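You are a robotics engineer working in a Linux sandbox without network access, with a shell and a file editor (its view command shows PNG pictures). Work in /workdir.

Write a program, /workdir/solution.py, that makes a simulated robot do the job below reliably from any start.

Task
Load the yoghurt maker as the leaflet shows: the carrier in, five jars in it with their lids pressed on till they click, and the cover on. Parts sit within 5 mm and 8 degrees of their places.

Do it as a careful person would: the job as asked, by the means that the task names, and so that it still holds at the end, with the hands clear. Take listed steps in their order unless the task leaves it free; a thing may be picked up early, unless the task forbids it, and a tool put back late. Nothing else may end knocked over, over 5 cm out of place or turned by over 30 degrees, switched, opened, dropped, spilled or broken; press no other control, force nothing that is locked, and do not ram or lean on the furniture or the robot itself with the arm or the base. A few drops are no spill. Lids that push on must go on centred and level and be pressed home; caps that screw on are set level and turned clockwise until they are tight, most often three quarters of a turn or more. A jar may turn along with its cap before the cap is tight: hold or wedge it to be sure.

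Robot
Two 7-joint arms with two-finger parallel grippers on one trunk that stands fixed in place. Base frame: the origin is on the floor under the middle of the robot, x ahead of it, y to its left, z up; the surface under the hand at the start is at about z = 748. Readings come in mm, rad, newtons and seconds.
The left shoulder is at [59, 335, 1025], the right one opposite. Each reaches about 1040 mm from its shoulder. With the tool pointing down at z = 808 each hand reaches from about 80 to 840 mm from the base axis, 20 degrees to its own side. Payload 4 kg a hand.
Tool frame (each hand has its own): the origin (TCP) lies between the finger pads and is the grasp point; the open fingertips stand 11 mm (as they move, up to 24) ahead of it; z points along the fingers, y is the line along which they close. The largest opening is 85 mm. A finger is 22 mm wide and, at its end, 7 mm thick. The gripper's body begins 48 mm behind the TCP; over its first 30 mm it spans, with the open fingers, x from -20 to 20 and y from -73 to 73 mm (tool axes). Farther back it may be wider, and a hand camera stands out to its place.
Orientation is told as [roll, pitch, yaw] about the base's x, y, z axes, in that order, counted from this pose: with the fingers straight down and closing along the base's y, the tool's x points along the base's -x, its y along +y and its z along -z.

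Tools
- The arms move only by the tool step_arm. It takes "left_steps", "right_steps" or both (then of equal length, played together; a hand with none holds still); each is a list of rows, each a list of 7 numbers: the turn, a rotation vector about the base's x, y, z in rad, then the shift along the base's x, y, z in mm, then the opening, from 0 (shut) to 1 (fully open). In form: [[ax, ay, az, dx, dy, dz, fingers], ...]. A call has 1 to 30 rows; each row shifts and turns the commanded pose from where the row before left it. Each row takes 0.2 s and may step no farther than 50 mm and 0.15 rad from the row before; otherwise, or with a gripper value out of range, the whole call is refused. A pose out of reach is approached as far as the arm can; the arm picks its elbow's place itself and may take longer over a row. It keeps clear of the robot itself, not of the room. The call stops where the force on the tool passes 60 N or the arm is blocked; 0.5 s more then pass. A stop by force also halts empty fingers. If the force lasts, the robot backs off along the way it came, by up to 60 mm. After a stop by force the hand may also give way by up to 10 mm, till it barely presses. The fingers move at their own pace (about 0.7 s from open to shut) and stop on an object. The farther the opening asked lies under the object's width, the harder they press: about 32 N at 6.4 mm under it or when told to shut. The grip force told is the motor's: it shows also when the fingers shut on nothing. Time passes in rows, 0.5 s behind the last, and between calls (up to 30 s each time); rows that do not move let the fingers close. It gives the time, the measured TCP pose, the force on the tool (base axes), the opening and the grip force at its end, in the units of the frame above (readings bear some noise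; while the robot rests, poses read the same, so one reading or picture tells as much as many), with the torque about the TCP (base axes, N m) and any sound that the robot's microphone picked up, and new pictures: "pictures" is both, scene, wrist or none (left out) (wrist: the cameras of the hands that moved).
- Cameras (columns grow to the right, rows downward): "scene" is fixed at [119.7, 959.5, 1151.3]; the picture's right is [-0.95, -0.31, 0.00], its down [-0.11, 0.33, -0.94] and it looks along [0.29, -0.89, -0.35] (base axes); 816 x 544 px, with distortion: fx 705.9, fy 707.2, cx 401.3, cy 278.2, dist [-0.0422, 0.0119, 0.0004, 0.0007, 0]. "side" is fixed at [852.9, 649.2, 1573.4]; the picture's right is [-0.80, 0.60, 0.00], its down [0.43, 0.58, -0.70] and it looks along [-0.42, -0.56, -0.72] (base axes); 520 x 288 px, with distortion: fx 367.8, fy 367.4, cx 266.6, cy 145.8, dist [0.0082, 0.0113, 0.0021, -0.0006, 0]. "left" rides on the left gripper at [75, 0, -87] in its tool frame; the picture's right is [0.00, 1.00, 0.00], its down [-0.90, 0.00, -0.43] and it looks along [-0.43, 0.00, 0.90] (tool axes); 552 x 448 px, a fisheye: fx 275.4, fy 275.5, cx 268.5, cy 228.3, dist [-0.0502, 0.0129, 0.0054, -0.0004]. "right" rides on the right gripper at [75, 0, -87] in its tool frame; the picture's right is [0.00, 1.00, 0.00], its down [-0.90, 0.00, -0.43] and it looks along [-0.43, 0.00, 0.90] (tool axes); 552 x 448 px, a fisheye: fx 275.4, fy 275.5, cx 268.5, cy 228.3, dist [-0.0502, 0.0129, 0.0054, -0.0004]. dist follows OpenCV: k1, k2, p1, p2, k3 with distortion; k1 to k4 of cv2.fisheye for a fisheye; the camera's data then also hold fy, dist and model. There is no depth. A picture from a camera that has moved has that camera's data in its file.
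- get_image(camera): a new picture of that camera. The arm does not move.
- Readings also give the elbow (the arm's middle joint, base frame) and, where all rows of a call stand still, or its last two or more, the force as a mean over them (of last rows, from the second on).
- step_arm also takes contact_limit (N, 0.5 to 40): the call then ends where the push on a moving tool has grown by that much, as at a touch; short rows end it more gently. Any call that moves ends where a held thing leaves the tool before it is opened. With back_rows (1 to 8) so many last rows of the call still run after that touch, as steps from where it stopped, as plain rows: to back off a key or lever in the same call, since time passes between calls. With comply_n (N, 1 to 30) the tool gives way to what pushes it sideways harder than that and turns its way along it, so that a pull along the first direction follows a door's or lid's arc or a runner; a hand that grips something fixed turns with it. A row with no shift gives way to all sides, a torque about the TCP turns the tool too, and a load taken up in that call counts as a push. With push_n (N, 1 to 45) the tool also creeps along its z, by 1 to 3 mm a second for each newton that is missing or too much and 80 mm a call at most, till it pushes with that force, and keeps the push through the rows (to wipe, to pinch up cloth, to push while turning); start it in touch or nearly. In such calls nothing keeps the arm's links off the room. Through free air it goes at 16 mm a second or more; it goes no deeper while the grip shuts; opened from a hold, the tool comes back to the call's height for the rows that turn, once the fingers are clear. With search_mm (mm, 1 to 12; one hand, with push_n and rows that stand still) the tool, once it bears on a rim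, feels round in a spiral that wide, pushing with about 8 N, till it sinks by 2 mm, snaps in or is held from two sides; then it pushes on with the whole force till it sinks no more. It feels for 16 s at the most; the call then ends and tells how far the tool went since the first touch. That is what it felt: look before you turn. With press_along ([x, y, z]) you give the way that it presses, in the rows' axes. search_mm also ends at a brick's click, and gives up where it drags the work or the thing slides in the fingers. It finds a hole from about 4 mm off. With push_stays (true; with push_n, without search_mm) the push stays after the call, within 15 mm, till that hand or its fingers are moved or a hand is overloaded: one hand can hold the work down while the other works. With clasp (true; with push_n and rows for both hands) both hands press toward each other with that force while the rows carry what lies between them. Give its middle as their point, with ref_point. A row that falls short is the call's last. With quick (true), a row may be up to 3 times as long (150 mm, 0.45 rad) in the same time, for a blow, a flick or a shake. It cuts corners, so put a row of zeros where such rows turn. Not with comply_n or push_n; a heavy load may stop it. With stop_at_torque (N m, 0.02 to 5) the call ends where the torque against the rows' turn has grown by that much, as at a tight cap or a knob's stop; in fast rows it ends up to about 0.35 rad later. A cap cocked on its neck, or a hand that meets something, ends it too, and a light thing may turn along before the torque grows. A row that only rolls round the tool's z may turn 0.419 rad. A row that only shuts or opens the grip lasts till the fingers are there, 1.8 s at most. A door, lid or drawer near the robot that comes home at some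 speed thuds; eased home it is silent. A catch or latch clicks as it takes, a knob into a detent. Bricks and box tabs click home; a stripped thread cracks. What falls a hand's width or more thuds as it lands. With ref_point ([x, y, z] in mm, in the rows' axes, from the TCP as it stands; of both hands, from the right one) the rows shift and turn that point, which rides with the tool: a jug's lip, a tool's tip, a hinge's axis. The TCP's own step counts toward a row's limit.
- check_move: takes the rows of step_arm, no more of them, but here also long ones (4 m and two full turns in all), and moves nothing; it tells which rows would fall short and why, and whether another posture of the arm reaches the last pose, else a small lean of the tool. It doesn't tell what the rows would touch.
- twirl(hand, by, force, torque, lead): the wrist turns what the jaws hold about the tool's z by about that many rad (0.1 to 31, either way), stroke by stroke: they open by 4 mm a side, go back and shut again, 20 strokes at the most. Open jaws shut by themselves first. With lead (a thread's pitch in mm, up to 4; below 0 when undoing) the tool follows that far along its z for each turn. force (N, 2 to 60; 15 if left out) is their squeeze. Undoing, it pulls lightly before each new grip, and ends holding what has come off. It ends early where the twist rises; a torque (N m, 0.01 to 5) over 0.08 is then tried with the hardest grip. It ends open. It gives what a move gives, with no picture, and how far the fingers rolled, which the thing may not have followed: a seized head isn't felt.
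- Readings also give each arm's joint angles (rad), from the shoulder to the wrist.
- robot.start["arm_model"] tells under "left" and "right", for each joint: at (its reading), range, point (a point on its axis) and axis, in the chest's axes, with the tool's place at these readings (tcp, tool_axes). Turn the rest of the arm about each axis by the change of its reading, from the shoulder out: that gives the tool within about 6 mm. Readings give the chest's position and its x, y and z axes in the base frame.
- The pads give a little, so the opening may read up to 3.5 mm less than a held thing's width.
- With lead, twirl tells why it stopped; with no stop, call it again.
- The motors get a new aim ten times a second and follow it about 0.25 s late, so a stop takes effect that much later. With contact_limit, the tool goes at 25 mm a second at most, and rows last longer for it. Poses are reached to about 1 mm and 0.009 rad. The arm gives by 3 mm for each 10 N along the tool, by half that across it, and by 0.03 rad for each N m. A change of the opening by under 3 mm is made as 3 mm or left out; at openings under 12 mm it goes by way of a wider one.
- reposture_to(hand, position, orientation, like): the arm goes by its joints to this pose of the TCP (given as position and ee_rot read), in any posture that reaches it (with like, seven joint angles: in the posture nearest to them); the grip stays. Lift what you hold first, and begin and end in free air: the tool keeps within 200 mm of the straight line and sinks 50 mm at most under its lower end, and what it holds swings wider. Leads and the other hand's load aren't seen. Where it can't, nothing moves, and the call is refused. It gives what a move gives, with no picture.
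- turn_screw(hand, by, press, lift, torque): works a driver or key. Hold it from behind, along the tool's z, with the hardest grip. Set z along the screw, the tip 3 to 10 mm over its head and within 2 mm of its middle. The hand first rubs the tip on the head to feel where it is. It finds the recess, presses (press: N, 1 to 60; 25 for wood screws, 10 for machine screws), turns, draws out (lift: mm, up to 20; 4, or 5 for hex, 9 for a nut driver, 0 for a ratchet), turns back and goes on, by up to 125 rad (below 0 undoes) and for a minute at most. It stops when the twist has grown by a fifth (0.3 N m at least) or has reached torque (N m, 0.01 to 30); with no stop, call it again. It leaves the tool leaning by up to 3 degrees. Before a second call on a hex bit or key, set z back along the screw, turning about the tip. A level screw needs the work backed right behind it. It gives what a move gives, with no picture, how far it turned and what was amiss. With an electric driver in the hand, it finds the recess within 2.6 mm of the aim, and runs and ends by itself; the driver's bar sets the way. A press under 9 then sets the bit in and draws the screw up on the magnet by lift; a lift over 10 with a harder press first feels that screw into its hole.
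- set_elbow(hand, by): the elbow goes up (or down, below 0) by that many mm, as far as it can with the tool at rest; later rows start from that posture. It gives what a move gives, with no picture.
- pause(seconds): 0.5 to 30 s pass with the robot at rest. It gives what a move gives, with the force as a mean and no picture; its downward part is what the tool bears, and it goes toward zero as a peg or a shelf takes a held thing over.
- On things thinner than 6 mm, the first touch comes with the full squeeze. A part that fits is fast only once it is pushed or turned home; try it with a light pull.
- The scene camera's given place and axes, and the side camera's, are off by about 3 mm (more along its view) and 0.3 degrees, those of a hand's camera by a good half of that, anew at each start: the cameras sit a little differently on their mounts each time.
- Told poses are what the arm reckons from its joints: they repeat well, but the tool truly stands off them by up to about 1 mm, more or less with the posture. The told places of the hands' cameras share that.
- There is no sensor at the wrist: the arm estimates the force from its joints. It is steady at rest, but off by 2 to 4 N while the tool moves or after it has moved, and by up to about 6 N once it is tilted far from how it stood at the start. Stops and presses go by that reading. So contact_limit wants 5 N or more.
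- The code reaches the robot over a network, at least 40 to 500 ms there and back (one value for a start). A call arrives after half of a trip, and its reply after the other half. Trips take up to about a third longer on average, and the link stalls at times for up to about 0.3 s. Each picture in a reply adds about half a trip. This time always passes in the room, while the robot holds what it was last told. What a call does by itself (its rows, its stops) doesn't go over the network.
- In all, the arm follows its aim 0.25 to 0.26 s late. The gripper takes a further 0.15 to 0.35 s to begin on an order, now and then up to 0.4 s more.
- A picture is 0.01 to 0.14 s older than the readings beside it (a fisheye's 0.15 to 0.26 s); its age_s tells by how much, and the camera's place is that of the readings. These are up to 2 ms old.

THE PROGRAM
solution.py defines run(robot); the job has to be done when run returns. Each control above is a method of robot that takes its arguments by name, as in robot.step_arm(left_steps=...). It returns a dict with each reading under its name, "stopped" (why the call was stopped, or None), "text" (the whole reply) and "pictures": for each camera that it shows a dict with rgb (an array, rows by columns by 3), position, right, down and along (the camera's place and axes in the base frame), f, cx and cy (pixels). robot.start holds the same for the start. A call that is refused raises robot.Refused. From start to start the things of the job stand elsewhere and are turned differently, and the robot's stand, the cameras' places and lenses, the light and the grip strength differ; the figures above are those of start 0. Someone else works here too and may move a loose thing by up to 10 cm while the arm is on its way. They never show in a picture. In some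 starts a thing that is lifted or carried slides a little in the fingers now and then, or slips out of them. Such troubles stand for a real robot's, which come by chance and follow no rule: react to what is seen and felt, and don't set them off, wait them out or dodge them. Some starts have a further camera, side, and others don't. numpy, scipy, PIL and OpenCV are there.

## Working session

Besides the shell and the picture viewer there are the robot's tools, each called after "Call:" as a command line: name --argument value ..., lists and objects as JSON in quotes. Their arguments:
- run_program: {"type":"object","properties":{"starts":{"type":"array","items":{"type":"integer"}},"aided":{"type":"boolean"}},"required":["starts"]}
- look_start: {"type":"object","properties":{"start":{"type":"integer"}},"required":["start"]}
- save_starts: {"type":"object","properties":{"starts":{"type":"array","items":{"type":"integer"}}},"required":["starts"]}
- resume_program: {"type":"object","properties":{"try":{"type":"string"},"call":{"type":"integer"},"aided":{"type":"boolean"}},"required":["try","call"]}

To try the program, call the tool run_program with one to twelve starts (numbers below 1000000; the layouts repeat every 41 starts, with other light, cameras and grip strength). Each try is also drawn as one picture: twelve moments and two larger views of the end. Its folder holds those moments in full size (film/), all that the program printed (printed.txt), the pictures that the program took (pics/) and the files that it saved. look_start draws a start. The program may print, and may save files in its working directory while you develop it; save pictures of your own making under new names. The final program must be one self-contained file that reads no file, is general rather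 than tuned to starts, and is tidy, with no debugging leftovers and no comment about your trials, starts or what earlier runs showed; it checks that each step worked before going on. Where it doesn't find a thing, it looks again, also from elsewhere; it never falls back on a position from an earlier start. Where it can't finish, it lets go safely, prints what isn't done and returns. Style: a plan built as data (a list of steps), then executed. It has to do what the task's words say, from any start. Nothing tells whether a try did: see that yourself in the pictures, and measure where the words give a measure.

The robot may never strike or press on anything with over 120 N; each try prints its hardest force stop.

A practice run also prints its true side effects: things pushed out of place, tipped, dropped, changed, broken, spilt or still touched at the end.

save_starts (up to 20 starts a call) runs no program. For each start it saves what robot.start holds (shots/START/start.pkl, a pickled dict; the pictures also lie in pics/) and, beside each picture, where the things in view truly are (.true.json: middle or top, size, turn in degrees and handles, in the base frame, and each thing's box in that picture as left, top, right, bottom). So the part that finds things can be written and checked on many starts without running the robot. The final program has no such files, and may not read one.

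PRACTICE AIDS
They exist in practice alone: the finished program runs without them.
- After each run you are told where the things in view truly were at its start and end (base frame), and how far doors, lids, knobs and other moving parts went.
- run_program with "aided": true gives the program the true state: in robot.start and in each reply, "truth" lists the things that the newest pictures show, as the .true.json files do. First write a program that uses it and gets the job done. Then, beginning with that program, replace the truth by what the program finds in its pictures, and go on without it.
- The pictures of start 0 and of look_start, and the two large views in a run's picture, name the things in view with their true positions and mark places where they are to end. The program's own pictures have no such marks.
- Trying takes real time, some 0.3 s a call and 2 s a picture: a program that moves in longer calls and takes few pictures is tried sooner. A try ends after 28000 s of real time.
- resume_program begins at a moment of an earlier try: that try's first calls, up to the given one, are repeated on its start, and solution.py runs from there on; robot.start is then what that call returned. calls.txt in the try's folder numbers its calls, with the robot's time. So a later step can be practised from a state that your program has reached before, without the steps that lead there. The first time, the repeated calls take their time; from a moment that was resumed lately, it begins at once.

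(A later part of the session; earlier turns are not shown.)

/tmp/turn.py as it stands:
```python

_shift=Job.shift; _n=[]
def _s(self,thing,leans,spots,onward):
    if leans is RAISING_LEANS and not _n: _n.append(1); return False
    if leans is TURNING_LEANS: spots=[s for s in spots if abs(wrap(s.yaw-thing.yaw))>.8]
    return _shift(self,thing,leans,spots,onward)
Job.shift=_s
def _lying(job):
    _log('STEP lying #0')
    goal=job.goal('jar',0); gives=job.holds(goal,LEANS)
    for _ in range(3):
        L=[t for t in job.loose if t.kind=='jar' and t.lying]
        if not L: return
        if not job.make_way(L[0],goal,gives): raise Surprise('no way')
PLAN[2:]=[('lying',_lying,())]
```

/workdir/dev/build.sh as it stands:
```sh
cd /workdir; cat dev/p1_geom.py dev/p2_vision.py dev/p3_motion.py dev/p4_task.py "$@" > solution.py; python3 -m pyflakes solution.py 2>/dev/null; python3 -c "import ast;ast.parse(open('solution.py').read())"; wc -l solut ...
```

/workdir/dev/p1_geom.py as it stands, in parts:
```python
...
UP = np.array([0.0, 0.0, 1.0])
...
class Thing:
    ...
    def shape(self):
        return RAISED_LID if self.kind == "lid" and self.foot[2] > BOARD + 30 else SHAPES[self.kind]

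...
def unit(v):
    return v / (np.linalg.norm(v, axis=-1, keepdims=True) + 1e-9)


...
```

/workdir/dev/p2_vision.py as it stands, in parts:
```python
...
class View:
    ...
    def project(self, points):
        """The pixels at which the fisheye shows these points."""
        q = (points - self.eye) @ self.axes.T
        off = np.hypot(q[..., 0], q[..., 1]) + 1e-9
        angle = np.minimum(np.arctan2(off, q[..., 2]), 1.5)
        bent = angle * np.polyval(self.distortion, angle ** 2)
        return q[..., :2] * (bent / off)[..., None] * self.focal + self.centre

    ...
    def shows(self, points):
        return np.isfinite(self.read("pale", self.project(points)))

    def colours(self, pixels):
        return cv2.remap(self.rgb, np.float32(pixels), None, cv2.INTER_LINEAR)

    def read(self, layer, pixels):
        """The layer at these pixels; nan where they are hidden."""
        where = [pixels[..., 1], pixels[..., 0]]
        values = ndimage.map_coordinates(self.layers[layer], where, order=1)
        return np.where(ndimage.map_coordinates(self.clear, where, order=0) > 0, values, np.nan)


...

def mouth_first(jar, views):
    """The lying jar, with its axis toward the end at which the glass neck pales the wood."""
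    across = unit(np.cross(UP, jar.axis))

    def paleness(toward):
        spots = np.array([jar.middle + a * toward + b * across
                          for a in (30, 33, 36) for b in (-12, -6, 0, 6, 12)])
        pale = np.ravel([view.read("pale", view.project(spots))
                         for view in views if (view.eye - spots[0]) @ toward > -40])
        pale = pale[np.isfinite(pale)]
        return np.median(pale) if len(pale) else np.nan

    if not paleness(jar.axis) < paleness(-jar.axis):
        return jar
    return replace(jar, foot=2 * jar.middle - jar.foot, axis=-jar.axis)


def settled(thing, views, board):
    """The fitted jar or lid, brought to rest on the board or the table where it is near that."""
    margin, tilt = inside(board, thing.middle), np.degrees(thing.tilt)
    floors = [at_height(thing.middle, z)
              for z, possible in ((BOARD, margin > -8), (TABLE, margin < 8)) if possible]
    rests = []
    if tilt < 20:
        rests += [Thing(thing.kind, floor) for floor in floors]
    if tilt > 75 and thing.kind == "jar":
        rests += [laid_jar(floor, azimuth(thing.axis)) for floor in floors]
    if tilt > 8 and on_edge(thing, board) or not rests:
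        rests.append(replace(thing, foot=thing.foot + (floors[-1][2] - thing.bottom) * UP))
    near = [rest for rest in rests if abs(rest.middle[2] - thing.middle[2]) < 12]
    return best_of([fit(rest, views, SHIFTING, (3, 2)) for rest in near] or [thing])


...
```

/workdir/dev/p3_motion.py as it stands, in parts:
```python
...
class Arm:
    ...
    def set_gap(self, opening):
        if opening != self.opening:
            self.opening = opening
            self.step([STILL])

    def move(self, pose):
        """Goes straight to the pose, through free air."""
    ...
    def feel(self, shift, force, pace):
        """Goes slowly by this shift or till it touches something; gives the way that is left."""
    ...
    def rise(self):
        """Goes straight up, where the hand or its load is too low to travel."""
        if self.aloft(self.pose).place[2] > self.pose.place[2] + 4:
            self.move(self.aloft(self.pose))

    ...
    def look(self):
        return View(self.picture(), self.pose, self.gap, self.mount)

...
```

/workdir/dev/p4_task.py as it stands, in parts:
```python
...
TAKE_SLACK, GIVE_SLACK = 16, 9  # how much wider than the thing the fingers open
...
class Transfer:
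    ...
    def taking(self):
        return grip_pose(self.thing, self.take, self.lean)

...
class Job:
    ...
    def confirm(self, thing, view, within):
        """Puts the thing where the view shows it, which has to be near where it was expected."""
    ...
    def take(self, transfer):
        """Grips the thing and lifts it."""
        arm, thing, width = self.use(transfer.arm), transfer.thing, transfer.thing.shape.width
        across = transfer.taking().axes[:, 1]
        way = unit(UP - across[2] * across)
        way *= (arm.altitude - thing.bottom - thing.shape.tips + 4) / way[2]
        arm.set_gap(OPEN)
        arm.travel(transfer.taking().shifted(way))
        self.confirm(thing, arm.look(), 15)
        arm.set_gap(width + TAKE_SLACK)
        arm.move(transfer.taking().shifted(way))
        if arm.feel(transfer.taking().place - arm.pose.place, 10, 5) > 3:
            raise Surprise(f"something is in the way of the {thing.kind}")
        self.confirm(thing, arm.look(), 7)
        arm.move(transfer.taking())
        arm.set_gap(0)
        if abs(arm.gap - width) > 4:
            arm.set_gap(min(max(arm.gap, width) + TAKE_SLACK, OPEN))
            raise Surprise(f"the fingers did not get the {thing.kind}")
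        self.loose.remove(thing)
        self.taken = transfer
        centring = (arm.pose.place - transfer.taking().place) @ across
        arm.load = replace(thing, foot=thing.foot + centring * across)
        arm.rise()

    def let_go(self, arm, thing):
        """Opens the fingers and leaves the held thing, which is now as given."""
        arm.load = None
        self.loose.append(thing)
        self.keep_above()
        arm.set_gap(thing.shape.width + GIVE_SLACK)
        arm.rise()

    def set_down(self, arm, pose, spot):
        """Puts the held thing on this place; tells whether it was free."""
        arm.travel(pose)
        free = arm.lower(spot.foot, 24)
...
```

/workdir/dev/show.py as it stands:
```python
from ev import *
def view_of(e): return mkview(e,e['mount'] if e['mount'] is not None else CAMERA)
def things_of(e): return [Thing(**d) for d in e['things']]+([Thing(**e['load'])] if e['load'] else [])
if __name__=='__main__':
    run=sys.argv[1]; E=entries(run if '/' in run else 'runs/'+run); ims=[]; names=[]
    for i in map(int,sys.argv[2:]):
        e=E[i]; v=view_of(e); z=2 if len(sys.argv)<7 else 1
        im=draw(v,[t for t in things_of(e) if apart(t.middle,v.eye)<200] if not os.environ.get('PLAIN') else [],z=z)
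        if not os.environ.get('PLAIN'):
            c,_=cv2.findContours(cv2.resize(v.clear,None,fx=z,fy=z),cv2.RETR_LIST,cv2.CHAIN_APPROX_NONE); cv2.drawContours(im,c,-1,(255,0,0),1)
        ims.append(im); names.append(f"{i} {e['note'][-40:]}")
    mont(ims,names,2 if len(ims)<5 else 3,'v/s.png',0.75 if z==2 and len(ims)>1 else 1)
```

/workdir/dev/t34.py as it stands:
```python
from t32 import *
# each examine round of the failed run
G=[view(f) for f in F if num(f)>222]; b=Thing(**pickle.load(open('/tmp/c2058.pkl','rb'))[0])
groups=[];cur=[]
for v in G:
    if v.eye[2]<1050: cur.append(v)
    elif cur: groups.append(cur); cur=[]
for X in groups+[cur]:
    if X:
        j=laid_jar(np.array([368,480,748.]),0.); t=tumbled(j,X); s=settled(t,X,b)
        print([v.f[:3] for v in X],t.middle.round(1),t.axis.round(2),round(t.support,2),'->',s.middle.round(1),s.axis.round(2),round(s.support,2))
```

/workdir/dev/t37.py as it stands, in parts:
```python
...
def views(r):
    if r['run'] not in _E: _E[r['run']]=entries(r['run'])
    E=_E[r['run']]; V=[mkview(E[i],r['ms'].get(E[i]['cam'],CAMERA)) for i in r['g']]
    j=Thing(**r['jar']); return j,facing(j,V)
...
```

View /workdir/v/s.png

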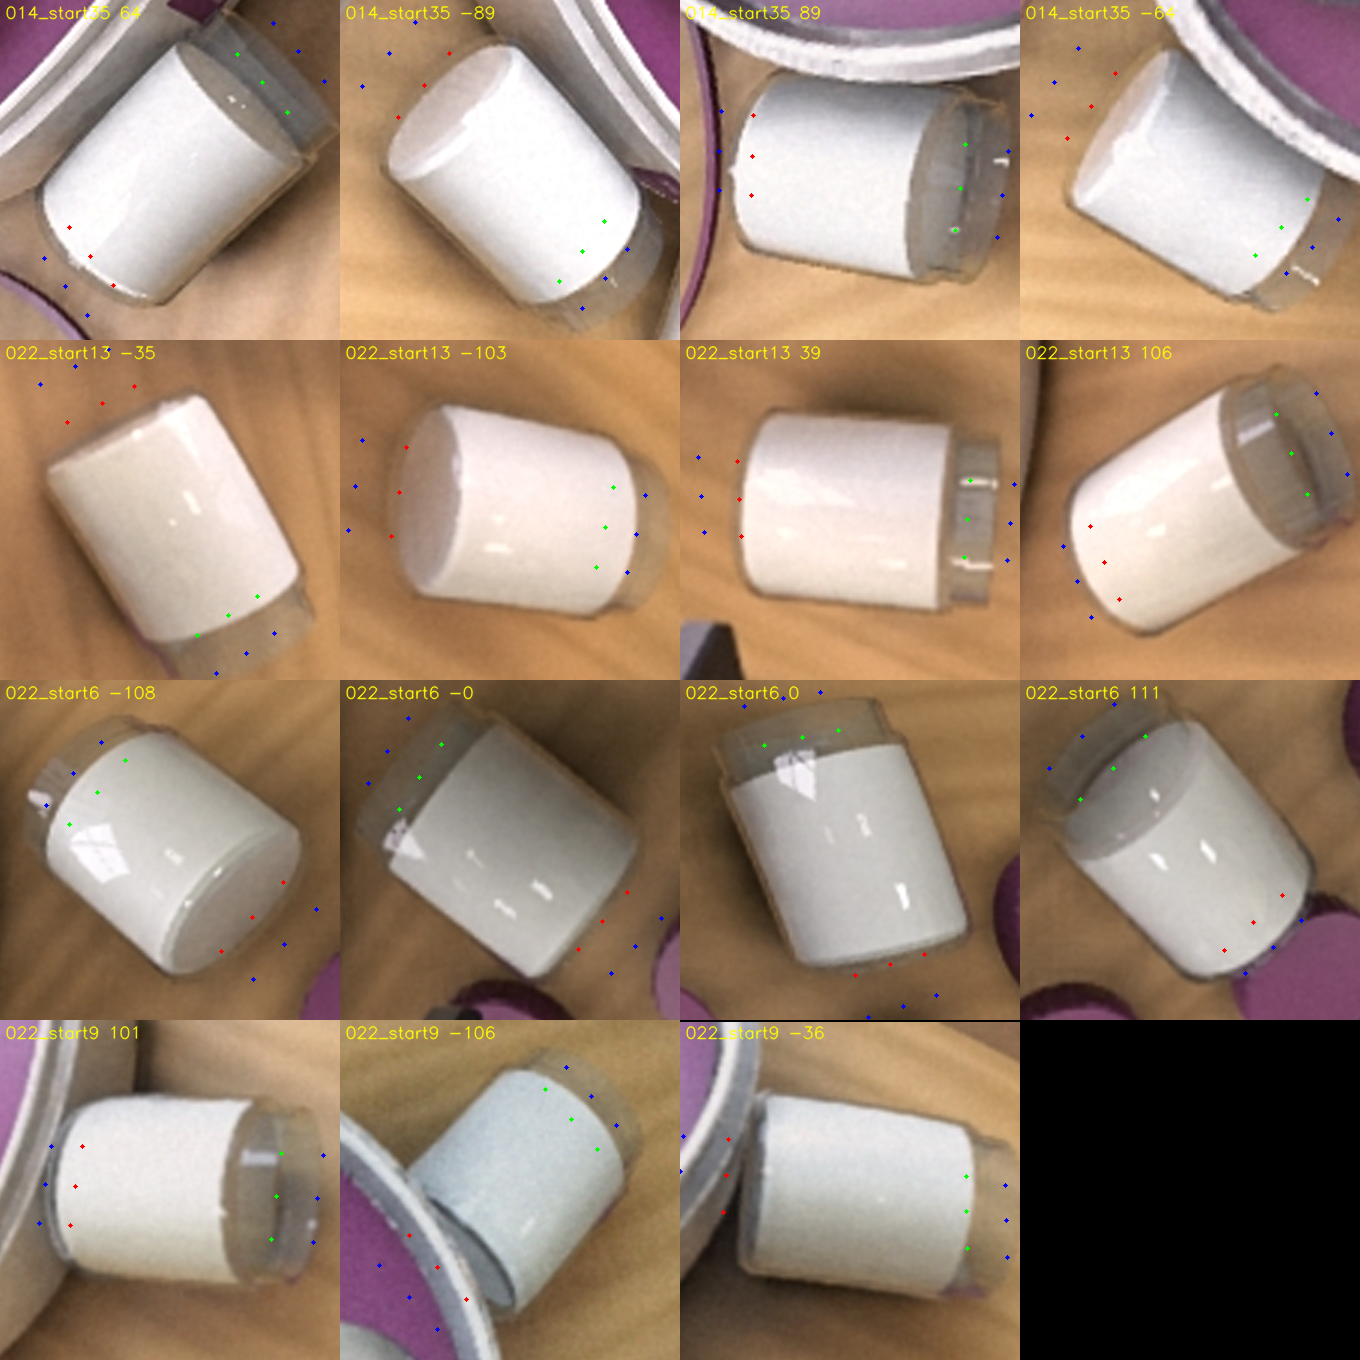

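```bash
cd /workdir && cat > dev/t38.py <<'EOF'
from t37 import *
warnings.simplefilter('ignore')
def old(j,V):
    return 1 if mouth_first(j,V) is j else -1
def step(j,V,toward,inner,outer,lim,feat,up=22):
    across=unit(np.cross(UP,j.axis)); over=np.cross(j.axis,across); out=[]
    for v in V:
        if (v.eye-j.middle)@toward<lim:
            r=[]
            for A in (inner,outer):
                P=np.array([[j.middle+a*toward+23*(np.sin(b)*across+np.cos(b)*over) for b in (-.5,-.25,0,.25,.5)] for a in A])
                px=v.project(P); ok=np.isfinite(v.read('pale',px)); c=v.colours(px)
                f={'pale':v.read('pale',px),'ratio':np.log((c[...,2]+5)/(c[...,0]+5)),'gb':np.log((c[...,2]+5)/(c[...,1]+5))}[feat]
                r.append(np.where(ok,f,np.nan).mean(0))
            out+=list(r[0]-r[1])
    return np.nanmedian(out) if len(out) else np.nan
D=[(r,*views(r)) for r in R]
print('old wrong',[(r['run'][5:],r['kind'][0],r['g'][0]) for r,j,V in D if old(j,V)<0])
for feat in ('pale','ratio','gb'):
  for inner,outer in (((30,32,34),(43,45,47)),((31,33,35),(43,45,47)),((32,34,36),(44,47,50))):
    for lim in (20,50,1000):
        m=np.array([[step(j,V,s*j.axis,inner,outer,lim,feat) for s in (1,-1)] for r,j,V in D]); ex=np.array([r['kind']=='examine' for r,j,V in D])
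        d=np.nan_to_num(m[:,0])-np.nan_to_num(m[:,1])
        print(feat,inner,lim,'examine',np.percentile(d[ex],[0,5,50]).round(2),'wrong',(d[ex]<=0).sum(),'scan wrong',(d[~ex]<=0).sum(),'/',(~ex).sum(),'nan',np.isnan(m[ex]).sum(),'mouth',np.nanpercentile(m[ex,0],[0,50]).round(2),'foot',np.nanpercentile(m[ex,1],[50,100]).round(2))
EOF
python3 dev/t38.py
```

```text
old wrong [('013_start28', 's', 55), ('014_start35', 's', 31), ('022_start13', 's', 29), ('022_start13', 's', 43), ('022_start9', 's', 27), ('022_start9', 'e', 35), ('022_start9', 's', 39), ('022_start9', 'e', 47)]
pale (30, 32, 34) 20 examine [0.14 0.15 0.23] wrong 0 scan wrong 1 / 52 nan 0 mouth [0.17 0.29] foot [0.06 0.15]
pale (30, 32, 34) 50 examine [0.14 0.15 0.23] wrong 0 scan wrong 1 / 52 nan 0 mouth [0.17 0.29] foot [0.06 0.15]
pale (30, 32, 34) 1000 examine [0.11 0.2  0.27] wrong 0 scan wrong 4 / 52 nan 0 mouth [0.24 0.34] foot [0.08 0.21]
pale (31, 33, 35) 20 examine [0.12 0.16 0.24] wrong 0 scan wrong 0 / 52 nan 0 mouth [0.15 0.27] foot [0.04 0.15]
pale (31, 33, 35) 50 examine [0.12 0.16 0.24] wrong 0 scan wrong 0 / 52 nan 0 mouth [0.15 0.27] foot [0.04 0.15]
pale (31, 33, 35) 1000 examine [0.16 0.21 0.28] wrong 0 scan wrong 4 / 52 nan 0 mouth [0.22 0.33] foot [0.06 0.18]
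pale (32, 34, 36) 20 examine [0.11 0.17 0.23] wrong 0 scan wrong 0 / 52 nan 0 mouth [0.13 0.26] foot [0.02 0.1 ]
pale (32, 34, 36) 50 examine [0.11 0.17 0.22] wrong 0 scan wrong 0 / 52 nan 0 mouth [0.13 0.26] foot [0.03 0.1 ]
pale (32, 34, 36) 1000 examine [0.14 0.17 0.28] wrong 0 scan wrong 3 / 52 nan 0 mouth [0.19 0.31] foot [0.04 0.12]
ratio (30, 32, 34) 20 examine [0.03 0.09 0.16] wrong 0 scan wrong 0 / 52 nan 0 mouth [0.12 0.24] foot [0.06 0.16]
ratio (30, 32, 34) 50 examine [0.03 0.09 0.16] wrong 0 scan wrong 0 / 52 nan 0 mouth [0.12 0.24] foot [0.06 0.16]
ratio (30, 32, 34) 1000 examine [0.08 0.09 0.16] wrong 0 scan wrong 3 / 52 nan 0 mouth [0.15 0.23] foot [0.07 0.17]
ratio (31, 33, 35) 20 examine [0.03 0.1  0.19] wrong 0 scan wrong 0 / 52 nan 0 mouth [0.11 0.23] foot [0.04 0.14]
ratio (31, 33, 35) 50 examine [0.03 0.1  0.19] wrong 0 scan wrong 0 / 52 nan 0 mouth [0.11 0.23] foot [0.04 0.14]
ratio (31, 33, 35) 1000 examine [0.09 0.11 0.18] wrong 0 scan wrong 2 / 52 nan 0 mouth [0.16 0.22] foot [0.05 0.17]
ratio (32, 34, 36) 20 examine [0.03 0.09 0.17] wrong 0 scan wrong 0 / 52 nan 0 mouth [0.09 0.21] foot [0.05 0.13]
ratio (32, 34, 36) 50 examine [0.03 0.09 0.17] wrong 0 scan wrong 0 / 52 nan 0 mouth [0.09 0.21] foot [0.05 0.13]
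ratio (32, 34, 36) 1000 examine [0.09 0.11 0.17] wrong 0 scan wrong 5 / 52 nan 0 mouth [0.14 0.22] foot [0.05 0.15]
gb (30, 32, 34) 20 examine [-0.01  0.02  0.08] wrong 1 scan wrong 3 / 52 nan 0 mouth [0.07 0.13] foot [0.05 0.14]
gb (30, 32, 34) 50 examine [-0.01  0.02  0.08] wrong 1 scan wrong 3 / 52 nan 0 mouth [0.07 0.13] foot [0.05 0.14]
gb (30, 32, 34) 1000 examine [-0.01  0.02  0.07] wrong 1 scan wrong 6 / 52 nan 0 mouth [0.08 0.13] foot [0.05 0.2 ]
gb (31, 33, 35) 20 examine [-0.01  0.01  0.09] wrong 1 scan wrong 1 / 52 nan 0 mouth [0.06 0.12] foot [0.03 0.13]
gb (31, 33, 35) 50 examine [-0.01  0.01  0.09] wrong 1 scan wrong 1 / 52 nan 0 mouth [0.06 0.12] foot [0.03 0.13]
gb (31, 33, 35) 1000 examine [-0.01  0.03  0.09] wrong 1 scan wrong 3 / 52 nan 0 mouth [0.08 0.12] foot [0.03 0.19]
gb (32, 34, 36) 20 examine [-0.03  0.01  0.07] wrong 1 scan wrong 9 / 52 nan 0 mouth [0.05 0.11] foot [0.04 0.14]
gb (32, 34, 36) 50 examine [-0.03  0.01  0.07] wrong 1 scan wrong 9 / 52 nan 0 mouth [0.05 0.11] foot [0.04 0.14]
gb (32, 34, 36) 1000 examine [0.02 0.03 0.08] wrong 0 scan wrong 3 / 52 nan 0 mouth [0.08 0.12] foot [0.03 0.15]
```

```bash
cd /workdir && mkdir -p dev/bak6 && cp dev/p?_*.py dev/bak6/ && cat > dev/sub.py <<'EOF'
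def sub(f, pairs):
    s=open(f).read()
    for a,b in pairs:
        assert s.count(a)==1,(f,s.count(a),a)
        s=s.replace(a,b)
    open(f,'w').write(s)
EOF
python3 - <<'EOF'
import sys; sys.path.insert(0,'dev')
from sub import sub
s=open('dev/p2_vision.py').read()
a=s.index('def mouth_first'); b=s.index('def settled')
new='''def mouth_first(jar, views):
    """The lying jar, with its axis toward the end at which the glass neck pales the wood."""
    across, angles = unit(np.cross(UP, jar.axis)), np.linspace(-0.5, 0.5, 5)[:, None]
    crown = jar.middle + 23 * (np.sin(angles) * across + np.cos(angles) * np.cross(jar.axis, across))

    def glassiness(toward):
        """How much paler it is where a neck would be than beyond; middling where nothing shows."""
        spots = np.array([crown + along * toward for along in (32, 34, 36, 44, 47, 50)])
        pale = [view.read("pale", view.project(spots))
                for view in views if (view.eye - jar.middle) @ toward < 50]
        neck, beyond = np.reshape(pale, (-1, 2, 15)).swapaxes(0, 1)
        gains = (neck - beyond)[np.isfinite(neck) & (beyond < 0.4)]
        return np.median(gains) if len(gains) else 0.12

    if glassiness(jar.axis) >= glassiness(-jar.axis):
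        return jar
    return replace(jar, foot=2 * jar.middle - jar.foot, axis=-jar.axis)


'''
open('dev/p2_vision.py','w').write(s[:a]+new+s[b:])
EOF
cat > dev/t39.py <<'EOF'
from t37 import *
D=[(r,*views(r)) for r in R]
for by in (-4,-2,0,2,4):
    bad=[]
    for r,j,V in D:
        k=replace(j,foot=j.foot+by*j.axis); f=replace(k,foot=2*k.middle-k.foot,axis=-k.axis)
        if mouth_first(k,V).axis@j.axis<0 or mouth_first(f,V).axis@j.axis<0: bad.append((r['run'][5:],r['kind'][0],r['g'][0]))
    print(by,len(D),bad)
EOF
python3 dev/t39.py; python3 dev/t34.py; awk 'length>100' dev/p?_*.py
```

```text
-4 90 [('014_start35', 's', 57), ('022_start9', 'e', 35), ('022_start9', 'e', 47)]
-2 90 [('022_start9', 'e', 35), ('022_start9', 'e', 47)]
0 90 [('022_start9', 'e', 35), ('022_start9', 'e', 47)]
2 90 [('013_start30', 's', 39)]
4 90 [('012_start13', 'e', 33), ('012_start17', 's', 4), ('012_start17', 'e', 39), ('012_start19', 'e', 39), ('013_start23', 's', 56), ('013_start23', 'e', 85), ('013_start28', 's', 4), ('013_start28', 's', 21), ('013_start30', 's', 31), ('013_start30', 's', 39), ('014_start31', 's', 4), ('014_start31', 's', 21), ('014_start31', 'e', 73), ('014_start32', 'e', 44), ('014_start33', 's', 4), ('014_start33', 'e', 38), ('014_start35', 'e', 93), ('014_start35', 'e', 121), ('015_start38', 's', 4), ('015_start38', 'e', 33), ('015_start39', 's', 4), ('015_start72', 'e', 33), ('015_start74', 's', 4), ('015_start77', 's', 4), ('016_start115', 's', 4), ('016_start115', 'e', 123), ('016_start28', 's', 4), ('016_start28', 'e', 39), ('016_start79', 'e', 33), ('016_start80', 'e', 138), ('016_start9', 'e', 39), ('017_start115', 'e', 38), ('017_start80', 'e', 44), ('017_start88', 's', 4), ('017_start88', 'e', 39), ('022_start13', 'e', 17), ('022_start13', 's', 29),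 ('022_start13', 's', 43), ('022_start33', 's', 4), ('022_start33', 'e', 17), ('022_start6', 's', 4), ('022_start6', 's', 16), ('022_start6', 'e', 28), ('022_start9', 'e', 17), ('022_start9', 'e', 47)]
['246', '248', '250', '252'] [370.2 481.7 775.8] [-0.99 -0.12 -0.11] 0.47 -> [371.3 483.  779.1] [-0.99 -0.12 -0.11] 0.44
['276', '278', '280', '282'] [368.  481.7 777.2] [-0.97  0.02  0.24] 0.47 -> [368.3 480.9 775. ] [-1.    0.02  0.  ] 0.36
['329', '332', '334', '336'] [370.4 482.  776.7] [-0.98 -0.14 -0.14] 0.5 -> [371.1 483.5 780.2] [-0.98 -0.14 -0.14] 0.44
['382', '384', '386', '389'] [370.6 480.5 775.8] [-0.99 -0.07 -0.15] 0.48 -> [371.7 480.6 775. ] [-1.   -0.07  0.  ] 0.43
['435', '437', '439', '441'] [367.7 481.4 777.1] [-0.97  0.02  0.23] 0.49 -> [368.3 480.7 775. ] [-1.    0.02  0.  ] 0.37
    crown = jar.middle + 23 * (np.sin(angles) * across + np.cos(angles) * np.cross(jar.axis, across))
```

```bash
cd /workdir && cat > dev/t40.py <<'EOF'
from t37 import *
D=[(r,*views(r)) for r in R]
def glass(jar,views,toward,A,B,lim,bg):
    across, angles = unit(np.cross(UP, jar.axis)), np.linspace(-0.5, 0.5, 5)[:, None]
    crown = jar.middle + 23 * (np.sin(angles) * across + np.cos(angles) * np.cross(jar.axis, across))
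    spots = np.array([crown + along * toward for along in A+B])
    pale = [view.read("pale", view.project(spots)) for view in views if (view.eye - jar.middle) @ toward < lim]
    neck, beyond = np.reshape(pale, (-1, 2, 15)).swapaxes(0, 1)
    gains = (neck - beyond)[np.isfinite(neck) & (beyond < bg)]
    return (np.median(gains) if len(gains) else np.nan),len(gains)
for r,j,V in D:
    if r['run'].endswith('022_start9'): print(r['kind'],r['g'][0],[np.round(glass(j,V,s*j.axis,(32,34,36),(44,47,50),50,bg),2).tolist() for bg in (.4,9) for s in (1,-1)])
for A,B in (((32,34,36),(44,47,50)),((31,33,35),(44,47,50)),((30,32,34),(44,47,50)),((31,33,35),(43,45,47))):
  for bg in (.4,9):
    out=[]
    for by in (-4,-2,0,2,3):
        m=np.array([[glass(replace(j,foot=j.foot+by*j.axis),V,s*j.axis,A,B,50,bg)[0] for s in (1,-1)] for r,j,V in D]); m=np.where(np.isnan(m),.1,m)
        out.append((int((m[:,0]<=m[:,1]).sum()),float((m[:,0]-m[:,1]).min().round(2))))
    print(A,B,bg,out)
EOF
python3 dev/t40.py
```

```text
scan 4 [[0.25, 16.0], [nan, 0.0], [0.27, 45.0], [nan, 0.0]]
examine 17 [[0.27, 27.0], [0.01, 42.0], [0.24, 45.0], [0.01, 45.0]]
scan 27 [[0.3, 30.0], [nan, 0.0], [0.3, 30.0], [0.02, 30.0]]
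examine 35 [[0.24, 30.0], [0.39, 3.0], [0.24, 30.0], [0.12, 30.0]]
scan 39 [[0.28, 30.0], [nan, 0.0], [0.28, 30.0], [0.01, 30.0]]
examine 47 [[0.23, 30.0], [0.36, 3.0], [0.23, 30.0], [-0.09, 30.0]]
(32, 34, 36) (44, 47, 50) 0.4 [(3, -0.05), (2, -0.08), (3, -0.15), (1, -0.02), (11, -0.16)]
(32, 34, 36) (44, 47, 50) 9 [(0, 0.02), (1, -0.04), (1, -0.1), (2, -0.12), (16, -0.13)]
(31, 33, 35) (44, 47, 50) 0.4 [(2, -0.04), (2, -0.12), (3, -0.17), (2, -0.07), (14, -0.28)]
(31, 33, 35) (44, 47, 50) 9 [(0, 0.04), (1, -0.02), (2, -0.09), (6, -0.09), (19, -0.24)]
(30, 32, 34) (44, 47, 50) 0.4 [(2, -0.09), (3, -0.15), (4, -0.21), (5, -0.2), (23, -0.42)]
(30, 32, 34) (44, 47, 50) 9 [(0, 0.07), (0, 0.0), (2, -0.09), (8, -0.2), (28, -0.37)]
(31, 33, 35) (43, 45, 47) 0.4 [(0, 0.01), (1, -0.04), (0, 0.0), (3, -0.15), (8, -0.24)]
(31, 33, 35) (43, 45, 47) 9 [(0, 0.03), (1, -0.02), (1, -0.04), (5, -0.08), (12, -0.24)]
```

```bash
cd /workdir && cat > dev/t40.py <<'EOF'
from t37 import *
D=[(r,*views(r)) for r in R]
def glass(jar,views,toward,A,B,lim,bg,N,avg):
    across, angles = unit(np.cross(UP, jar.axis)), np.linspace(-0.5, 0.5, 5)[:, None]
    crown = jar.middle + 23 * (np.sin(angles) * across + np.cos(angles) * np.cross(jar.axis, across))
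    spots = np.array([crown + along * toward for along in A+B])
    pale = [view.read("pale", view.project(spots)) for view in views if (view.eye - jar.middle) @ toward < lim]
    P=np.reshape(pale, (-1, 2, 3,5))
    neck, beyond = (P.mean(2) if avg else P).swapaxes(0, 1)
    gains = np.where(beyond<bg,neck - beyond,N)
    return np.median(np.append(gains[np.isfinite(gains)],N))
for A,B in (((32,34,36),(44,47,50)),((31,33,35),(44,47,50)),((31,33,35),(43,45,47))):
 for avg in (0,1):
  for bg,N in ((.4,.12),(.5,.12),(9,.12)):
    out=[]
    for by in (-4,-2,0,2,3):
        m=np.array([[glass(replace(j,foot=j.foot+by*j.axis),V,s*j.axis,A,B,50,bg,N,avg) for s in (1,-1)] for r,j,V in D])
        out.append((int((m[:,0]<=m[:,1]).sum()),float((m[:,0]-m[:,1]).min().round(2))))
    print(A,B,avg,bg,out)
EOF
python3 dev/t40.py
```

```text
(32, 34, 36) (44, 47, 50) 0 0.4 [(13, -0.0), (10, -0.0), (11, -0.0), (23, -0.04), (42, -0.12)]
(32, 34, 36) (44, 47, 50) 0 0.5 [(4, -0.0), (3, -0.0), (4, -0.0), (14, -0.04), (34, -0.12)]
(32, 34, 36) (44, 47, 50) 0 9 [(1, 0.0), (1, 0.0), (1, -0.05), (9, -0.08), (27, -0.1)]
(32, 34, 36) (44, 47, 50) 1 0.4 [(13, -0.0), (10, -0.0), (13, -0.0), (26, -0.06), (43, -0.18)]
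(32, 34, 36) (44, 47, 50) 1 0.5 [(2, -0.0), (3, -0.0), (4, 0.0), (17, -0.04), (38, -0.18)]
(32, 34, 36) (44, 47, 50) 1 9 [(1, 0.0), (1, 0.0), (1, 0.0), (11, -0.03), (30, -0.18)]
(31, 33, 35) (44, 47, 50) 0 0.4 [(13, -0.0), (11, -0.0), (11, -0.01), (23, -0.12), (49, -0.24)]
(31, 33, 35) (44, 47, 50) 0 0.5 [(4, -0.0), (3, -0.0), (5, -0.01), (13, -0.08), (40, -0.24)]
(31, 33, 35) (44, 47, 50) 0 9 [(1, 0.0), (1, 0.0), (1, -0.03), (7, -0.05), (27, -0.24)]
(31, 33, 35) (44, 47, 50) 1 0.4 [(13, -0.0), (10, -0.0), (14, -0.01), (26, -0.15), (54, -0.26)]
(31, 33, 35) (44, 47, 50) 1 0.5 [(2, -0.0), (3, -0.0), (6, -0.01), (18, -0.13), (44, -0.26)]
(31, 33, 35) (44, 47, 50) 1 9 [(1, 0.0), (1, 0.0), (2, -0.0), (10, -0.13), (37, -0.26)]
(31, 33, 35) (43, 45, 47) 0 0.4 [(16, -0.0), (15, -0.0), (9, -0.0), (19, -0.12), (36, -0.24)]
(31, 33, 35) (43, 45, 47) 0 0.5 [(6, -0.0), (5, -0.0), (4, -0.0), (9, -0.08), (29, -0.24)]
(31, 33, 35) (43, 45, 47) 0 9 [(1, 0.0), (1, 0.0), (1, 0.0), (5, -0.05), (16, -0.24)]
(31, 33, 35) (43, 45, 47) 1 0.4 [(15, -0.0), (12, -0.0), (11, -0.0), (21, -0.14), (47, -0.28)]
(31, 33, 35) (43, 45, 47) 1 0.5 [(5, -0.0), (3, -0.0), (3, -0.0), (14, -0.14), (40, -0.28)]
(31, 33, 35) (43, 45, 47) 1 9 [(1, 0.0), (1, 0.0), (1, 0.0), (8, -0.14), (32, -0.28)]
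```

```bash
cd /workdir && python3 - <<'EOF'
import sys; sys.path.insert(0,'dev')
from sub import sub
s=open('dev/p2_vision.py').read()
a=s.index('def mouth_first'); b=s.index('def settled')
new='''def mouth_first(jar, views):
    """The lying jar, with its axis toward the end at which the glass neck pales the wood."""
    across, angles = unit(np.cross(UP, jar.axis)), np.linspace(-0.5, 0.5, 5)[:, None]
    crown = 23 * (np.sin(angles) * across + np.cos(angles) * np.cross(jar.axis, across))

    def glassiness(toward):
        """How much paler it is where a neck would be than beyond; middling where neither shows."""
        spots = np.array([jar.middle + crown + by * toward for by in (31, 33, 35, 43, 45, 47)])
        pale = [view.read("pale", view.project(spots))
                for view in views if (view.eye - jar.middle) @ toward < 50]
        gains = [gain for p in pale for gain in np.mean(p[:3] - p[3:], 0) if np.isfinite(gain)]
        return np.median(gains or 0.12)

    if glassiness(jar.axis) >= glassiness(-jar.axis):
        return jar
    return replace(jar, foot=2 * jar.middle - jar.foot, axis=-jar.axis)


'''
open('dev/p2_vision.py','w').write(s[:a]+new+s[b:])
EOF
python3 dev/t39.py | cut -c1-300; python3 dev/t34.py; awk 'length>100' dev/p?_*.py
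# close-up confirms of tilted or lying things in all aided runs
grep -h 'fit confirm<take' runs/01[4-9]*/dev.txt runs/02*/dev.txt | awk '{t=$NF; split(t,a,"/"); if (a[1]>25) print}' | cut -c1-120
```

```text
-4 90 []
-2 90 [('017_start85', 's', 40)]
0 90 [('017_start85', 's', 40)]
2 90 [('013_start30', 's', 31), ('013_start30', 's', 39), ('016_start80', 's', 4), ('016_start80', 's', 32), ('017_start85', 's', 40), ('022_start13', 's', 43)]
4 90 [('012_start13', 'e', 33), ('012_start17', 's', 4), ('012_start17', 'e', 39), ('012_start19', 'e', 39), ('013_start23', 'e', 85), ('013_start28', 's', 4), ('013_start28', 's', 21), ('013_start28', 's', 55), ('013_start30', 's', 31), ('013_start30', 's', 39), ('014_start31', 's', 4), ('014_start
['246', '248', '250', '252'] [370.2 481.7 775.8] [-0.99 -0.12 -0.11] 0.47 -> [371.3 483.  779.1] [-0.99 -0.12 -0.11] 0.44
['276', '278', '280', '282'] [368.  481.7 777.2] [-0.97  0.02  0.24] 0.47 -> [368.3 480.9 775. ] [-1.    0.02  0.  ] 0.36
['329', '332', '334', '336'] [370.4 482.  776.7] [-0.98 -0.14 -0.14] 0.5 -> [371.1 483.5 780.2] [-0.98 -0.14 -0.14] 0.44
['382', '384', '386', '389'] [370.6 480.5 775.8] [-0.99 -0.07 -0.15] 0.48 -> [371.7 480.6 775. ] [-1.   -0.07  0.  ] 0.43
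['435', '437', '439', '441'] [367.7 481.4 777.1] [-0.97  0.02  0.23] 0.49 -> [368.3 480.7 775. ] [-1.    0.02  0.  ] 0.37
  fit confirm<take jar pic77 s0.77 moved [0.1 0.0 0.0] err [-0.2 -0.1 1.0] tilt 90/90
  fit confirm<take jar pic78 s0.83 moved [0.2 0.8 0.0] err [-0.1 0.7 1.0] tilt 90/90
  fit confirm<take jar pic48 s0.70 moved [0.4 -0.6 0.0] err [-0.6 -0.3 0.0] tilt 90/90
  fit confirm<take jar pic49 s0.68 moved [0.1 0.6 0.0] err [-0.5 0.4 0.0] tilt 90/90
  fit confirm<take jar pic42 s0.63 moved [0.5 -0.1 0.0] err [1.2 -1.7 0.0] tilt 90/90
  fit confirm<take jar pic43 s0.44 moved [0.6 -0.9 0.0] err [1.9 -2.6 0.0] tilt 90/90
  fit confirm<take jar pic125 s0.68 moved [-3.3 0.7 0.0] err [-0.1 0.4 0.0] tilt 90/90
  fit confirm<take jar pic126 s0.66 moved [-0.5 -0.2 0.0] err [-0.5 0.3 0.0] tilt 90/90
  fit confirm<take jar pic37 s0.69 moved [0.4 -1.4 0.0] err [-0.3 -0.8 1.0] tilt 90/90
  fit confirm<take jar pic38 s0.47 moved [-0.0 1.7 0.0] err [-0.3 0.9 1.0] tilt 90/90
  fit confirm<take jar pic47 s0.71 moved [-0.3 -0.7 0.0] err [0.2 -0.9 1.0] tilt 90/90
  fit confirm<take jar pic48 s0.78 moved [0.1 2.5 0.0] err [0.3 1.6 1.0] tilt 90/90
  fit confirm<take jar pic37 s0.72 moved [-0.1 -0.0 0.0] err [-0.1 0.1 1.0] tilt 90/90
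  fit confirm<take jar pic38 s0.74 moved [-0.2 0.3 0.0] err [-0.3 0.4 1.0] tilt 90/90
  fit confirm<take jar pic37 s0.64 moved [0.8 -0.7 0.0] err [-0.7 -1.6 0.0] tilt 90/90
  fit confirm<take jar pic38 s0.40 moved [0.1 0.5 0.0] err [-0.6 -1.1 0.0] tilt 90/90
  fit confirm<take jar pic42 s0.63 moved [0.7 -0.6 0.0] err [0.8 -1.1 0.0] tilt 90/90
  fit confirm<take jar pic43 s0.56 moved [-0.1 0.6 0.0] err [0.7 -0.5 0.0] tilt 90/90
  fit confirm<take jar pic43 s0.74 moved [0.6 -0.3 0.0] err [0.2 -2.2 1.0] tilt 90/90
  fit confirm<take jar pic44 s0.68 moved [0.6 1.2 0.0] err [0.8 -1.0 1.0] tilt 90/90
  fit confirm<take jar pic127 s0.64 moved [-0.2 0.1 0.0] err [0.8 -0.1 0.0] tilt 90/90
  fit confirm<take jar pic128 s0.67 moved [0.1 0.4 0.0] err [0.9 0.3 0.0] tilt 90/90
  fit confirm<take jar pic43 s0.75 moved [0.5 -0.1 0.0] err [-0.1 -0.4 1.0] tilt 90/90
  fit confirm<take jar pic44 s0.72 moved [-0.5 1.4 0.0] err [-0.6 0.9 1.0] tilt 90/90
  fit confirm<take jar pic43 s0.69 moved [2.1 -0.3 0.0] err [1.6 -2.4 1.0] tilt 90/90
  fit confirm<take jar pic44 s0.42 moved [-1.2 1.0 0.0] err [0.4 -1.4 1.0] tilt 90/90
  fit confirm<take jar pic37 s0.66 moved [0.7 1.1 0.0] err [1.1 0.3 1.0] tilt 90/90
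  fit confirm<take jar pic38 s0.63 moved [-0.3 -0.1 0.0] err [0.8 0.2 1.0] tilt 90/90
  fit confirm<take jar pic142 s0.64 moved [0.3 -0.5 0.0] err [0.7 -0.0 1.0] tilt 90/90
  fit confirm<take jar pic143 s0.50 moved [-0.4 0.8 0.0] err [0.3 0.8 1.0] tilt 90/90
  fit confirm<take jar pic43 s0.72 moved [0.4 0.1 0.0] err [-1.4 0.7 1.0] tilt 90/90
  fit confirm<take jar pic44 s0.71 moved [-0.1 0.8 0.0] err [-1.4 1.5 1.0] tilt 90/90
  fit confirm<take jar pic42 s0.62 moved [-0.8 -0.2 0.0] err [0.6 0.2 0.0] tilt 90/90
  fit confirm<take jar pic43 s0.55 moved [0.7 -0.6 0.0] err [1.3 -0.3 0.0] tilt 90/90
  fit confirm<take jar pic48 s0.69 moved [0.1 -0.3 0.0] err [0.3 0.1 1.0] tilt 90/90
  fit confirm<take jar pic49 s0.54 moved [-0.4 0.9 0.0] err [-0.1 1.1 1.0] tilt 90/90
  fit confirm<take jar pic56 s0.48 moved [-1.1 0.2 0.0] err [0.2 -1.2 0.0] tilt 90/90
  fit confirm<take jar pic57 s0.30 moved [-0.1 0.9 0.0] err [0.1 -0.3 0.0] tilt 90/90
  fit confirm<take jar pic62 s0.77 moved [-0.1 0.0 0.0] err [-0.7 -0.6 0.0] tilt 90/90
  fit confirm<take jar pic63 s0.68 moved [0.1 0.8 0.0] err [-0.5 0.3 0.0] tilt 90/90
  fit confirm<take jar pic43 s0.73 moved [-0.0 -0.4 0.0] err [-0.0 0.1 1.0] tilt 90/90
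  fit confirm<take jar pic44 s0.64 moved [-0.2 0.9 0.0] err [-0.2 1.0 1.0] tilt 90/90
  fit confirm<take jar pic21 s0.72 moved [0.2 0.2 0.0] err [0.2 0.2 1.0] tilt 90/90
  fit confirm<take jar pic22 s0.73 moved [-0.2 0.2 0.0] err [0.0 0.4 1.0] tilt 90/90
  fit confirm<take jar pic27 s0.71 moved [-0.2 0.3 0.0] err [-0.5 1.1 0.0] tilt 90/90
  fit confirm<take jar pic28 s0.02 moved [-10.7 -5.6 0.0] err [-82.2 38.5 0.0] tilt 90/90
  fit confirm<take jar pic41 s0.55 moved [0.7 -0.1 0.0] err [-0.2 3.1 0.0] tilt 90/90
  fit confirm<take jar pic42 s0.15 moved [2.1 -8.1 0.0] err [1.9 -5.1 0.0] tilt 90/90
  fit confirm<take jar pic55 s0.58 moved [0.7 -0.5 0.0] err [0.1 2.7 0.0] tilt 90/90
  fit confirm<take jar pic56 s0.19 moved [1.0 -8.0 0.0] err [1.1 -5.3 0.0] tilt 90/90
  fit confirm<take jar pic79 s0.55 moved [0.1 0.4 0.0] err [-0.6 3.0 0.0] tilt 90/90
  fit confirm<take jar pic80 s0.17 moved [1.6 -8.8 0.0] err [1.1 -5.8 0.0] tilt 90/90
  fit confirm<take jar pic103 s0.55 moved [0.3 0.2 0.0] err [-0.3 3.0 0.0] tilt 90/90
  fit confirm<take jar pic104 s0.16 moved [1.9 -9.2 0.0] err [1.6 -6.1 0.0] tilt 90/90
  fit confirm<take jar pic127 s0.55 moved [0.2 0.0 0.0] err [-0.4 2.6 0.0] tilt 90/90
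  fit confirm<take jar pic128 s0.24 moved [-0.0 -0.1 0.0] err [-0.4 2.5 0.0] tilt 90/90
  fit confirm<take jar pic21 s0.58 moved [0.8 0.3 0.0] err [1.4 -1.3 0.0] tilt 90/90
  fit confirm<take jar pic22 s0.61 moved [0.1 -0.6 0.0] err [1.6 -1.9 0.0] tilt 90/90
  fit confirm<take jar pic27 s0.71 moved [2.3 -0.4 0.0] err [-0.0 -0.3 1.0] tilt 90/90
  fit confirm<take jar pic28 s0.54 moved [0.6 -0.3 0.0] err [0.5 -0.6 1.0] tilt 90/90
  fit confirm<take jar pic32 s0.77 moved [-0.6 0.5 0.0] err [-1.3 0.3 1.0] tilt 90/90
  fit confirm<take jar pic33 s0.74 moved [0.3 0.1 0.0] err [-1.0 0.5 1.0] tilt 90/90
  fit confirm<take jar pic38 s0.68 moved [-0.8 0.8 0.0] err [-1.0 1.0 0.0] tilt 90/90
  fit confirm<take jar pic39 s0.33 moved [0.4 -1.1 0.0] err [-0.5 -0.2 0.0] tilt 90/90
  fit confirm<take jar pic21 s0.73 moved [0.8 0.8 0.0] err [-1.0 0.9 1.0] tilt 90/90
  fit confirm<take jar pic22 s0.67 moved [-0.1 0.3 0.0] err [-1.1 1.2 1.0] tilt 90/90
```

```bash
cd /workdir && sed -n 66,76p runs/022_start9/calls.txt | cut -c1-160; cat > solution.py <<'EOF'
def run(robot):
    def where(tag):
        r = robot.get_image(camera="left")
        print(tag, r.get("clock"), [(t["centre"], t["yaw"]) for t in r["truth"] if t["name"].endswith("jar") and t["tilt"] > 60])
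    g = 62.8 / 85
    where("held")
    robot.step_arm(left_steps=[[0, 0, 0, 0, 0, 0, g]])
    where("opened")
    robot.step_arm(left_steps=[[0, 0, 0, 0, 0, 0, g]] * 5)
    where("waited")
    robot.step_arm(left_steps=[[0, 0, 0, 0, 0, 37.5, g]] * 3 + [[0, 0, 0, 0, 0, 0, g]])
    where("risen")
    for _ in range(3):
        robot.pause(seconds=1.5)
        where("later")
EOF
```

```text
66 129.8 s step_arm
67 134.1 s step_arm
68 135.1 s step_arm
69 140.8 s step_arm
70 142.4 s step_arm
71 143.6 s step_arm
72 145.8 s step_arm
73 147.8 s step_arm
74 150.8 s step_arm
75 151.0 s get_image
76 153.3 s step_arm
```

Call:
resume_program --try "022_start9" --call 70 --aided true

```text
start 9: the program ran to its end; ended at 155 s after 13 calls; force stops 0; side effects: none; picture: runs/023_start9/film.png
truly, at the start (base frame, mm): yoghurt maker base middle [740.0, 90.0, 789.0], turned -90.0 degrees; jar carrier middle [759.0, -190.0, 785.0], turned -92.0 degrees; yoghurt jar middle [630.0, 569.0, 774.0], turned 3.0 degrees; yoghurt jar middle [574.0, 319.0, 794.0], turned 3.0 degrees; yoghurt jar middle [537.0, 552.0, 782.0], turned -76.0 degrees; yoghurt jar middle [590.0, 222.0, 794.0], turned 98.0 degrees; yoghurt jar middle [568.0, 130.0, 794.0], turned -90.0 degrees; maker cover middle [740.0, 355.0, 801.0], turned -90.0 degrees; yoghurt lid middle [568.0, 48.0, 767.0], turned -90.0 degrees; yoghurt lid middle [568.0, -35.0, 767.0], turned -90.0 degrees; yoghurt lid middle [568.0, -118.0, 767.0], turned -90.0 degrees; yoghurt lid middle [528.0, -281.0, 767.0], turned -96.0 degrees; yoghurt lid middle [628.0, -337.0, 765.0], turned 10.0 degrees; bamboo board middle [690.0, 90.0, 754.0], turned -90.0 degrees
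truly, at the end (base frame, mm): yoghurt maker base middle [740.0, 90.0, 789.0], turned -90.0 degrees; jar carrier middle [740.0, 91.0, 827.0], turned -90.0 degrees; yoghurt jar middle [747.0, -58.0, 787.0], turned 19.0 degrees; yoghurt jar middle [574.0, 319.0, 794.0], turned 3.0 degrees; yoghurt jar middle [537.0, 552.0, 782.0], turned -76.0 degrees; yoghurt jar middle [590.0, 222.0, 794.0], turned 98.0 degrees; yoghurt jar middle [568.0, 130.0, 794.0], turned -90.0 degrees; maker cover middle [740.0, 355.0, 801.0], turned -90.0 degrees; yoghurt lid middle [568.0, 48.0, 767.0], turned -90.0 degrees; yoghurt lid middle [568.0, -35.0, 767.0], turned -90.0 degrees; yoghurt lid middle [568.0, -118.0, 767.0], turned -90.0 degrees; yoghurt lid middle [528.0, -281.0, 767.0], turned -96.0 degrees; yoghurt lid middle [628.0, -337.0, 765.0], turned 10.0 degrees; bamboo board middle [690.0, 90.0, 754.0], turned -90.0 degrees; yoghurt maker leaflet middle [1028.0, 47.0, 881.0], turned -85.0 degrees
held None [([652.0, -92.0, 787.0], -161.0)]
opened None [([649.0, -93.0, 787.0], -161.0)]
waited None [([649.0, -93.0, 787.0], -161.0)]
risen None [([730.0, -64.0, 787.0], 19.0)]
later None [([747.0, -58.0, 787.0], 19.0)]
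later None [([747.0, -58.0, 787.0], 19.0)]
later None [([747.0, -58.0, 787.0], 19.0)]
```

```bash
cd /workdir && cat > solution.py <<'EOF'
def run(robot):
    def where(tag):
        r = robot.get_image(camera="left")
        print(tag, [(t["centre"], t["yaw"]) for t in r["truth"] if t["name"].endswith("jar") and t["tilt"] > 60])
    g = 62.8 / 85
    robot.step_arm(left_steps=[[0, 0, 0, 0, 0, 0, g]])
    where("opened")
    g = 69.8 / 85
    robot.step_arm(left_steps=[[0, 0, 0, 0, 0, 0, g]])
    where("wider")
    robot.step_arm(left_steps=[[0, 0, 0, 0, 0, 4, g]] * 6, contact_limit=10)
    where("crept")
    robot.step_arm(left_steps=[[0, 0, 0, 0, 0, 44, g]] * 2 + [[0, 0, 0, 0, 0, 0, g]])
    where("risen")
    for _ in range(2):
        robot.pause(seconds=1.5)
        where("later")
EOF
```

```text
(no output)
```

Call:
resume_program --try "022_start9" --call 70 --aided true

```text
start 9: the program ran to its end; ended at 153 s after 12 calls; force stops 0; side effects: none; picture: runs/024_start9/film.png
truly, at the start (base frame, mm): yoghurt maker base middle [740.0, 90.0, 789.0], turned -90.0 degrees; jar carrier middle [759.0, -190.0, 785.0], turned -92.0 degrees; yoghurt jar middle [630.0, 569.0, 774.0], turned 3.0 degrees; yoghurt jar middle [574.0, 319.0, 794.0], turned 3.0 degrees; yoghurt jar middle [537.0, 552.0, 782.0], turned -76.0 degrees; yoghurt jar middle [590.0, 222.0, 794.0], turned 98.0 degrees; yoghurt jar middle [568.0, 130.0, 794.0], turned -90.0 degrees; maker cover middle [740.0, 355.0, 801.0], turned -90.0 degrees; yoghurt lid middle [568.0, 48.0, 767.0], turned -90.0 degrees; yoghurt lid middle [568.0, -35.0, 767.0], turned -90.0 degrees; yoghurt lid middle [568.0, -118.0, 767.0], turned -90.0 degrees; yoghurt lid middle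 [528.0, -281.0, 767.0], turned -96.0 degrees; yoghurt lid middle [628.0, -337.0, 765.0], turned 10.0 degrees; bamboo board middle [690.0, 90.0, 754.0], turned -90.0 degrees
truly, at the end (base frame, mm): yoghurt maker base middle [740.0, 90.0, 789.0], turned -90.0 degrees; jar carrier middle [740.0, 91.0, 827.0], turned -90.0 degrees; yoghurt jar middle [648.0, -93.0, 786.0], turned -160.0 degrees; yoghurt jar middle [574.0, 319.0, 794.0], turned 3.0 degrees; yoghurt jar middle [537.0, 552.0, 782.0], turned -76.0 degrees; yoghurt jar middle [590.0, 222.0, 794.0], turned 98.0 degrees; yoghurt jar middle [568.0, 130.0, 794.0], turned -90.0 degrees; maker cover middle [740.0, 355.0, 801.0], turned -90.0 degrees; yoghurt lid middle [568.0, 48.0, 767.0], turned -90.0 degrees; yoghurt lid middle [568.0, -35.0, 767.0], turned -90.0 degrees; yoghurt lid middle [568.0, -118.0, 767.0], turned -90.0 degrees; yoghurt lid middle [528.0, -281.0, 767.0], turned -96.0 degrees; yoghurt lid middle [628.0, -337.0, 765.0], turned 10.0 degrees; bamboo board middle [690.0, 90.0, 754.0], turned -90.0 degrees; yoghurt maker leaflet middle [1028.0, 47.0, 881.0], turned -85.0 degrees
opened [([649.0, -93.0, 787.0], -161.0)]
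wider [([649.0, -93.0, 787.0], -161.0)]
crept [([648.0, -93.0, 787.0], -160.0)]
risen [([648.0, -93.0, 786.0], -160.0)]
later [([648.0, -93.0, 786.0], -160.0)]
later [([648.0, -93.0, 786.0], -160.0)]
```

```bash
cd /workdir && python3 - <<'EOF'
import sys; sys.path.insert(0,'dev')
from sub import sub
sub('dev/p4_task.py',[
('''        self.confirm(thing, arm.look(), 7)
        arm.move(transfer.taking())
''','''        if not thing.lying:         # from so near, a lying jar shows little but its dark mouth
            self.confirm(thing, arm.look(), 7)
            arm.move(transfer.taking())
'''),
('''        arm.set_gap(thing.shape.width + GIVE_SLACK)
        arm.rise()
''','''        arm.set_gap(thing.shape.width + GIVE_SLACK)
        if thing.lying:             # it may roll against a finger, which would spin it away
            arm.set_gap(thing.shape.width + TAKE_SLACK)
            arm.feel(24 * UP, 10, 4)
        arm.rise()
'''),
])
EOF
cp /tmp/turn.py dev/turn.py; sh dev/build.sh dev/dbg.py dev/turn.py; awk 'length>100' dev/p?_*.py
```

```text
1471 solution.py
```

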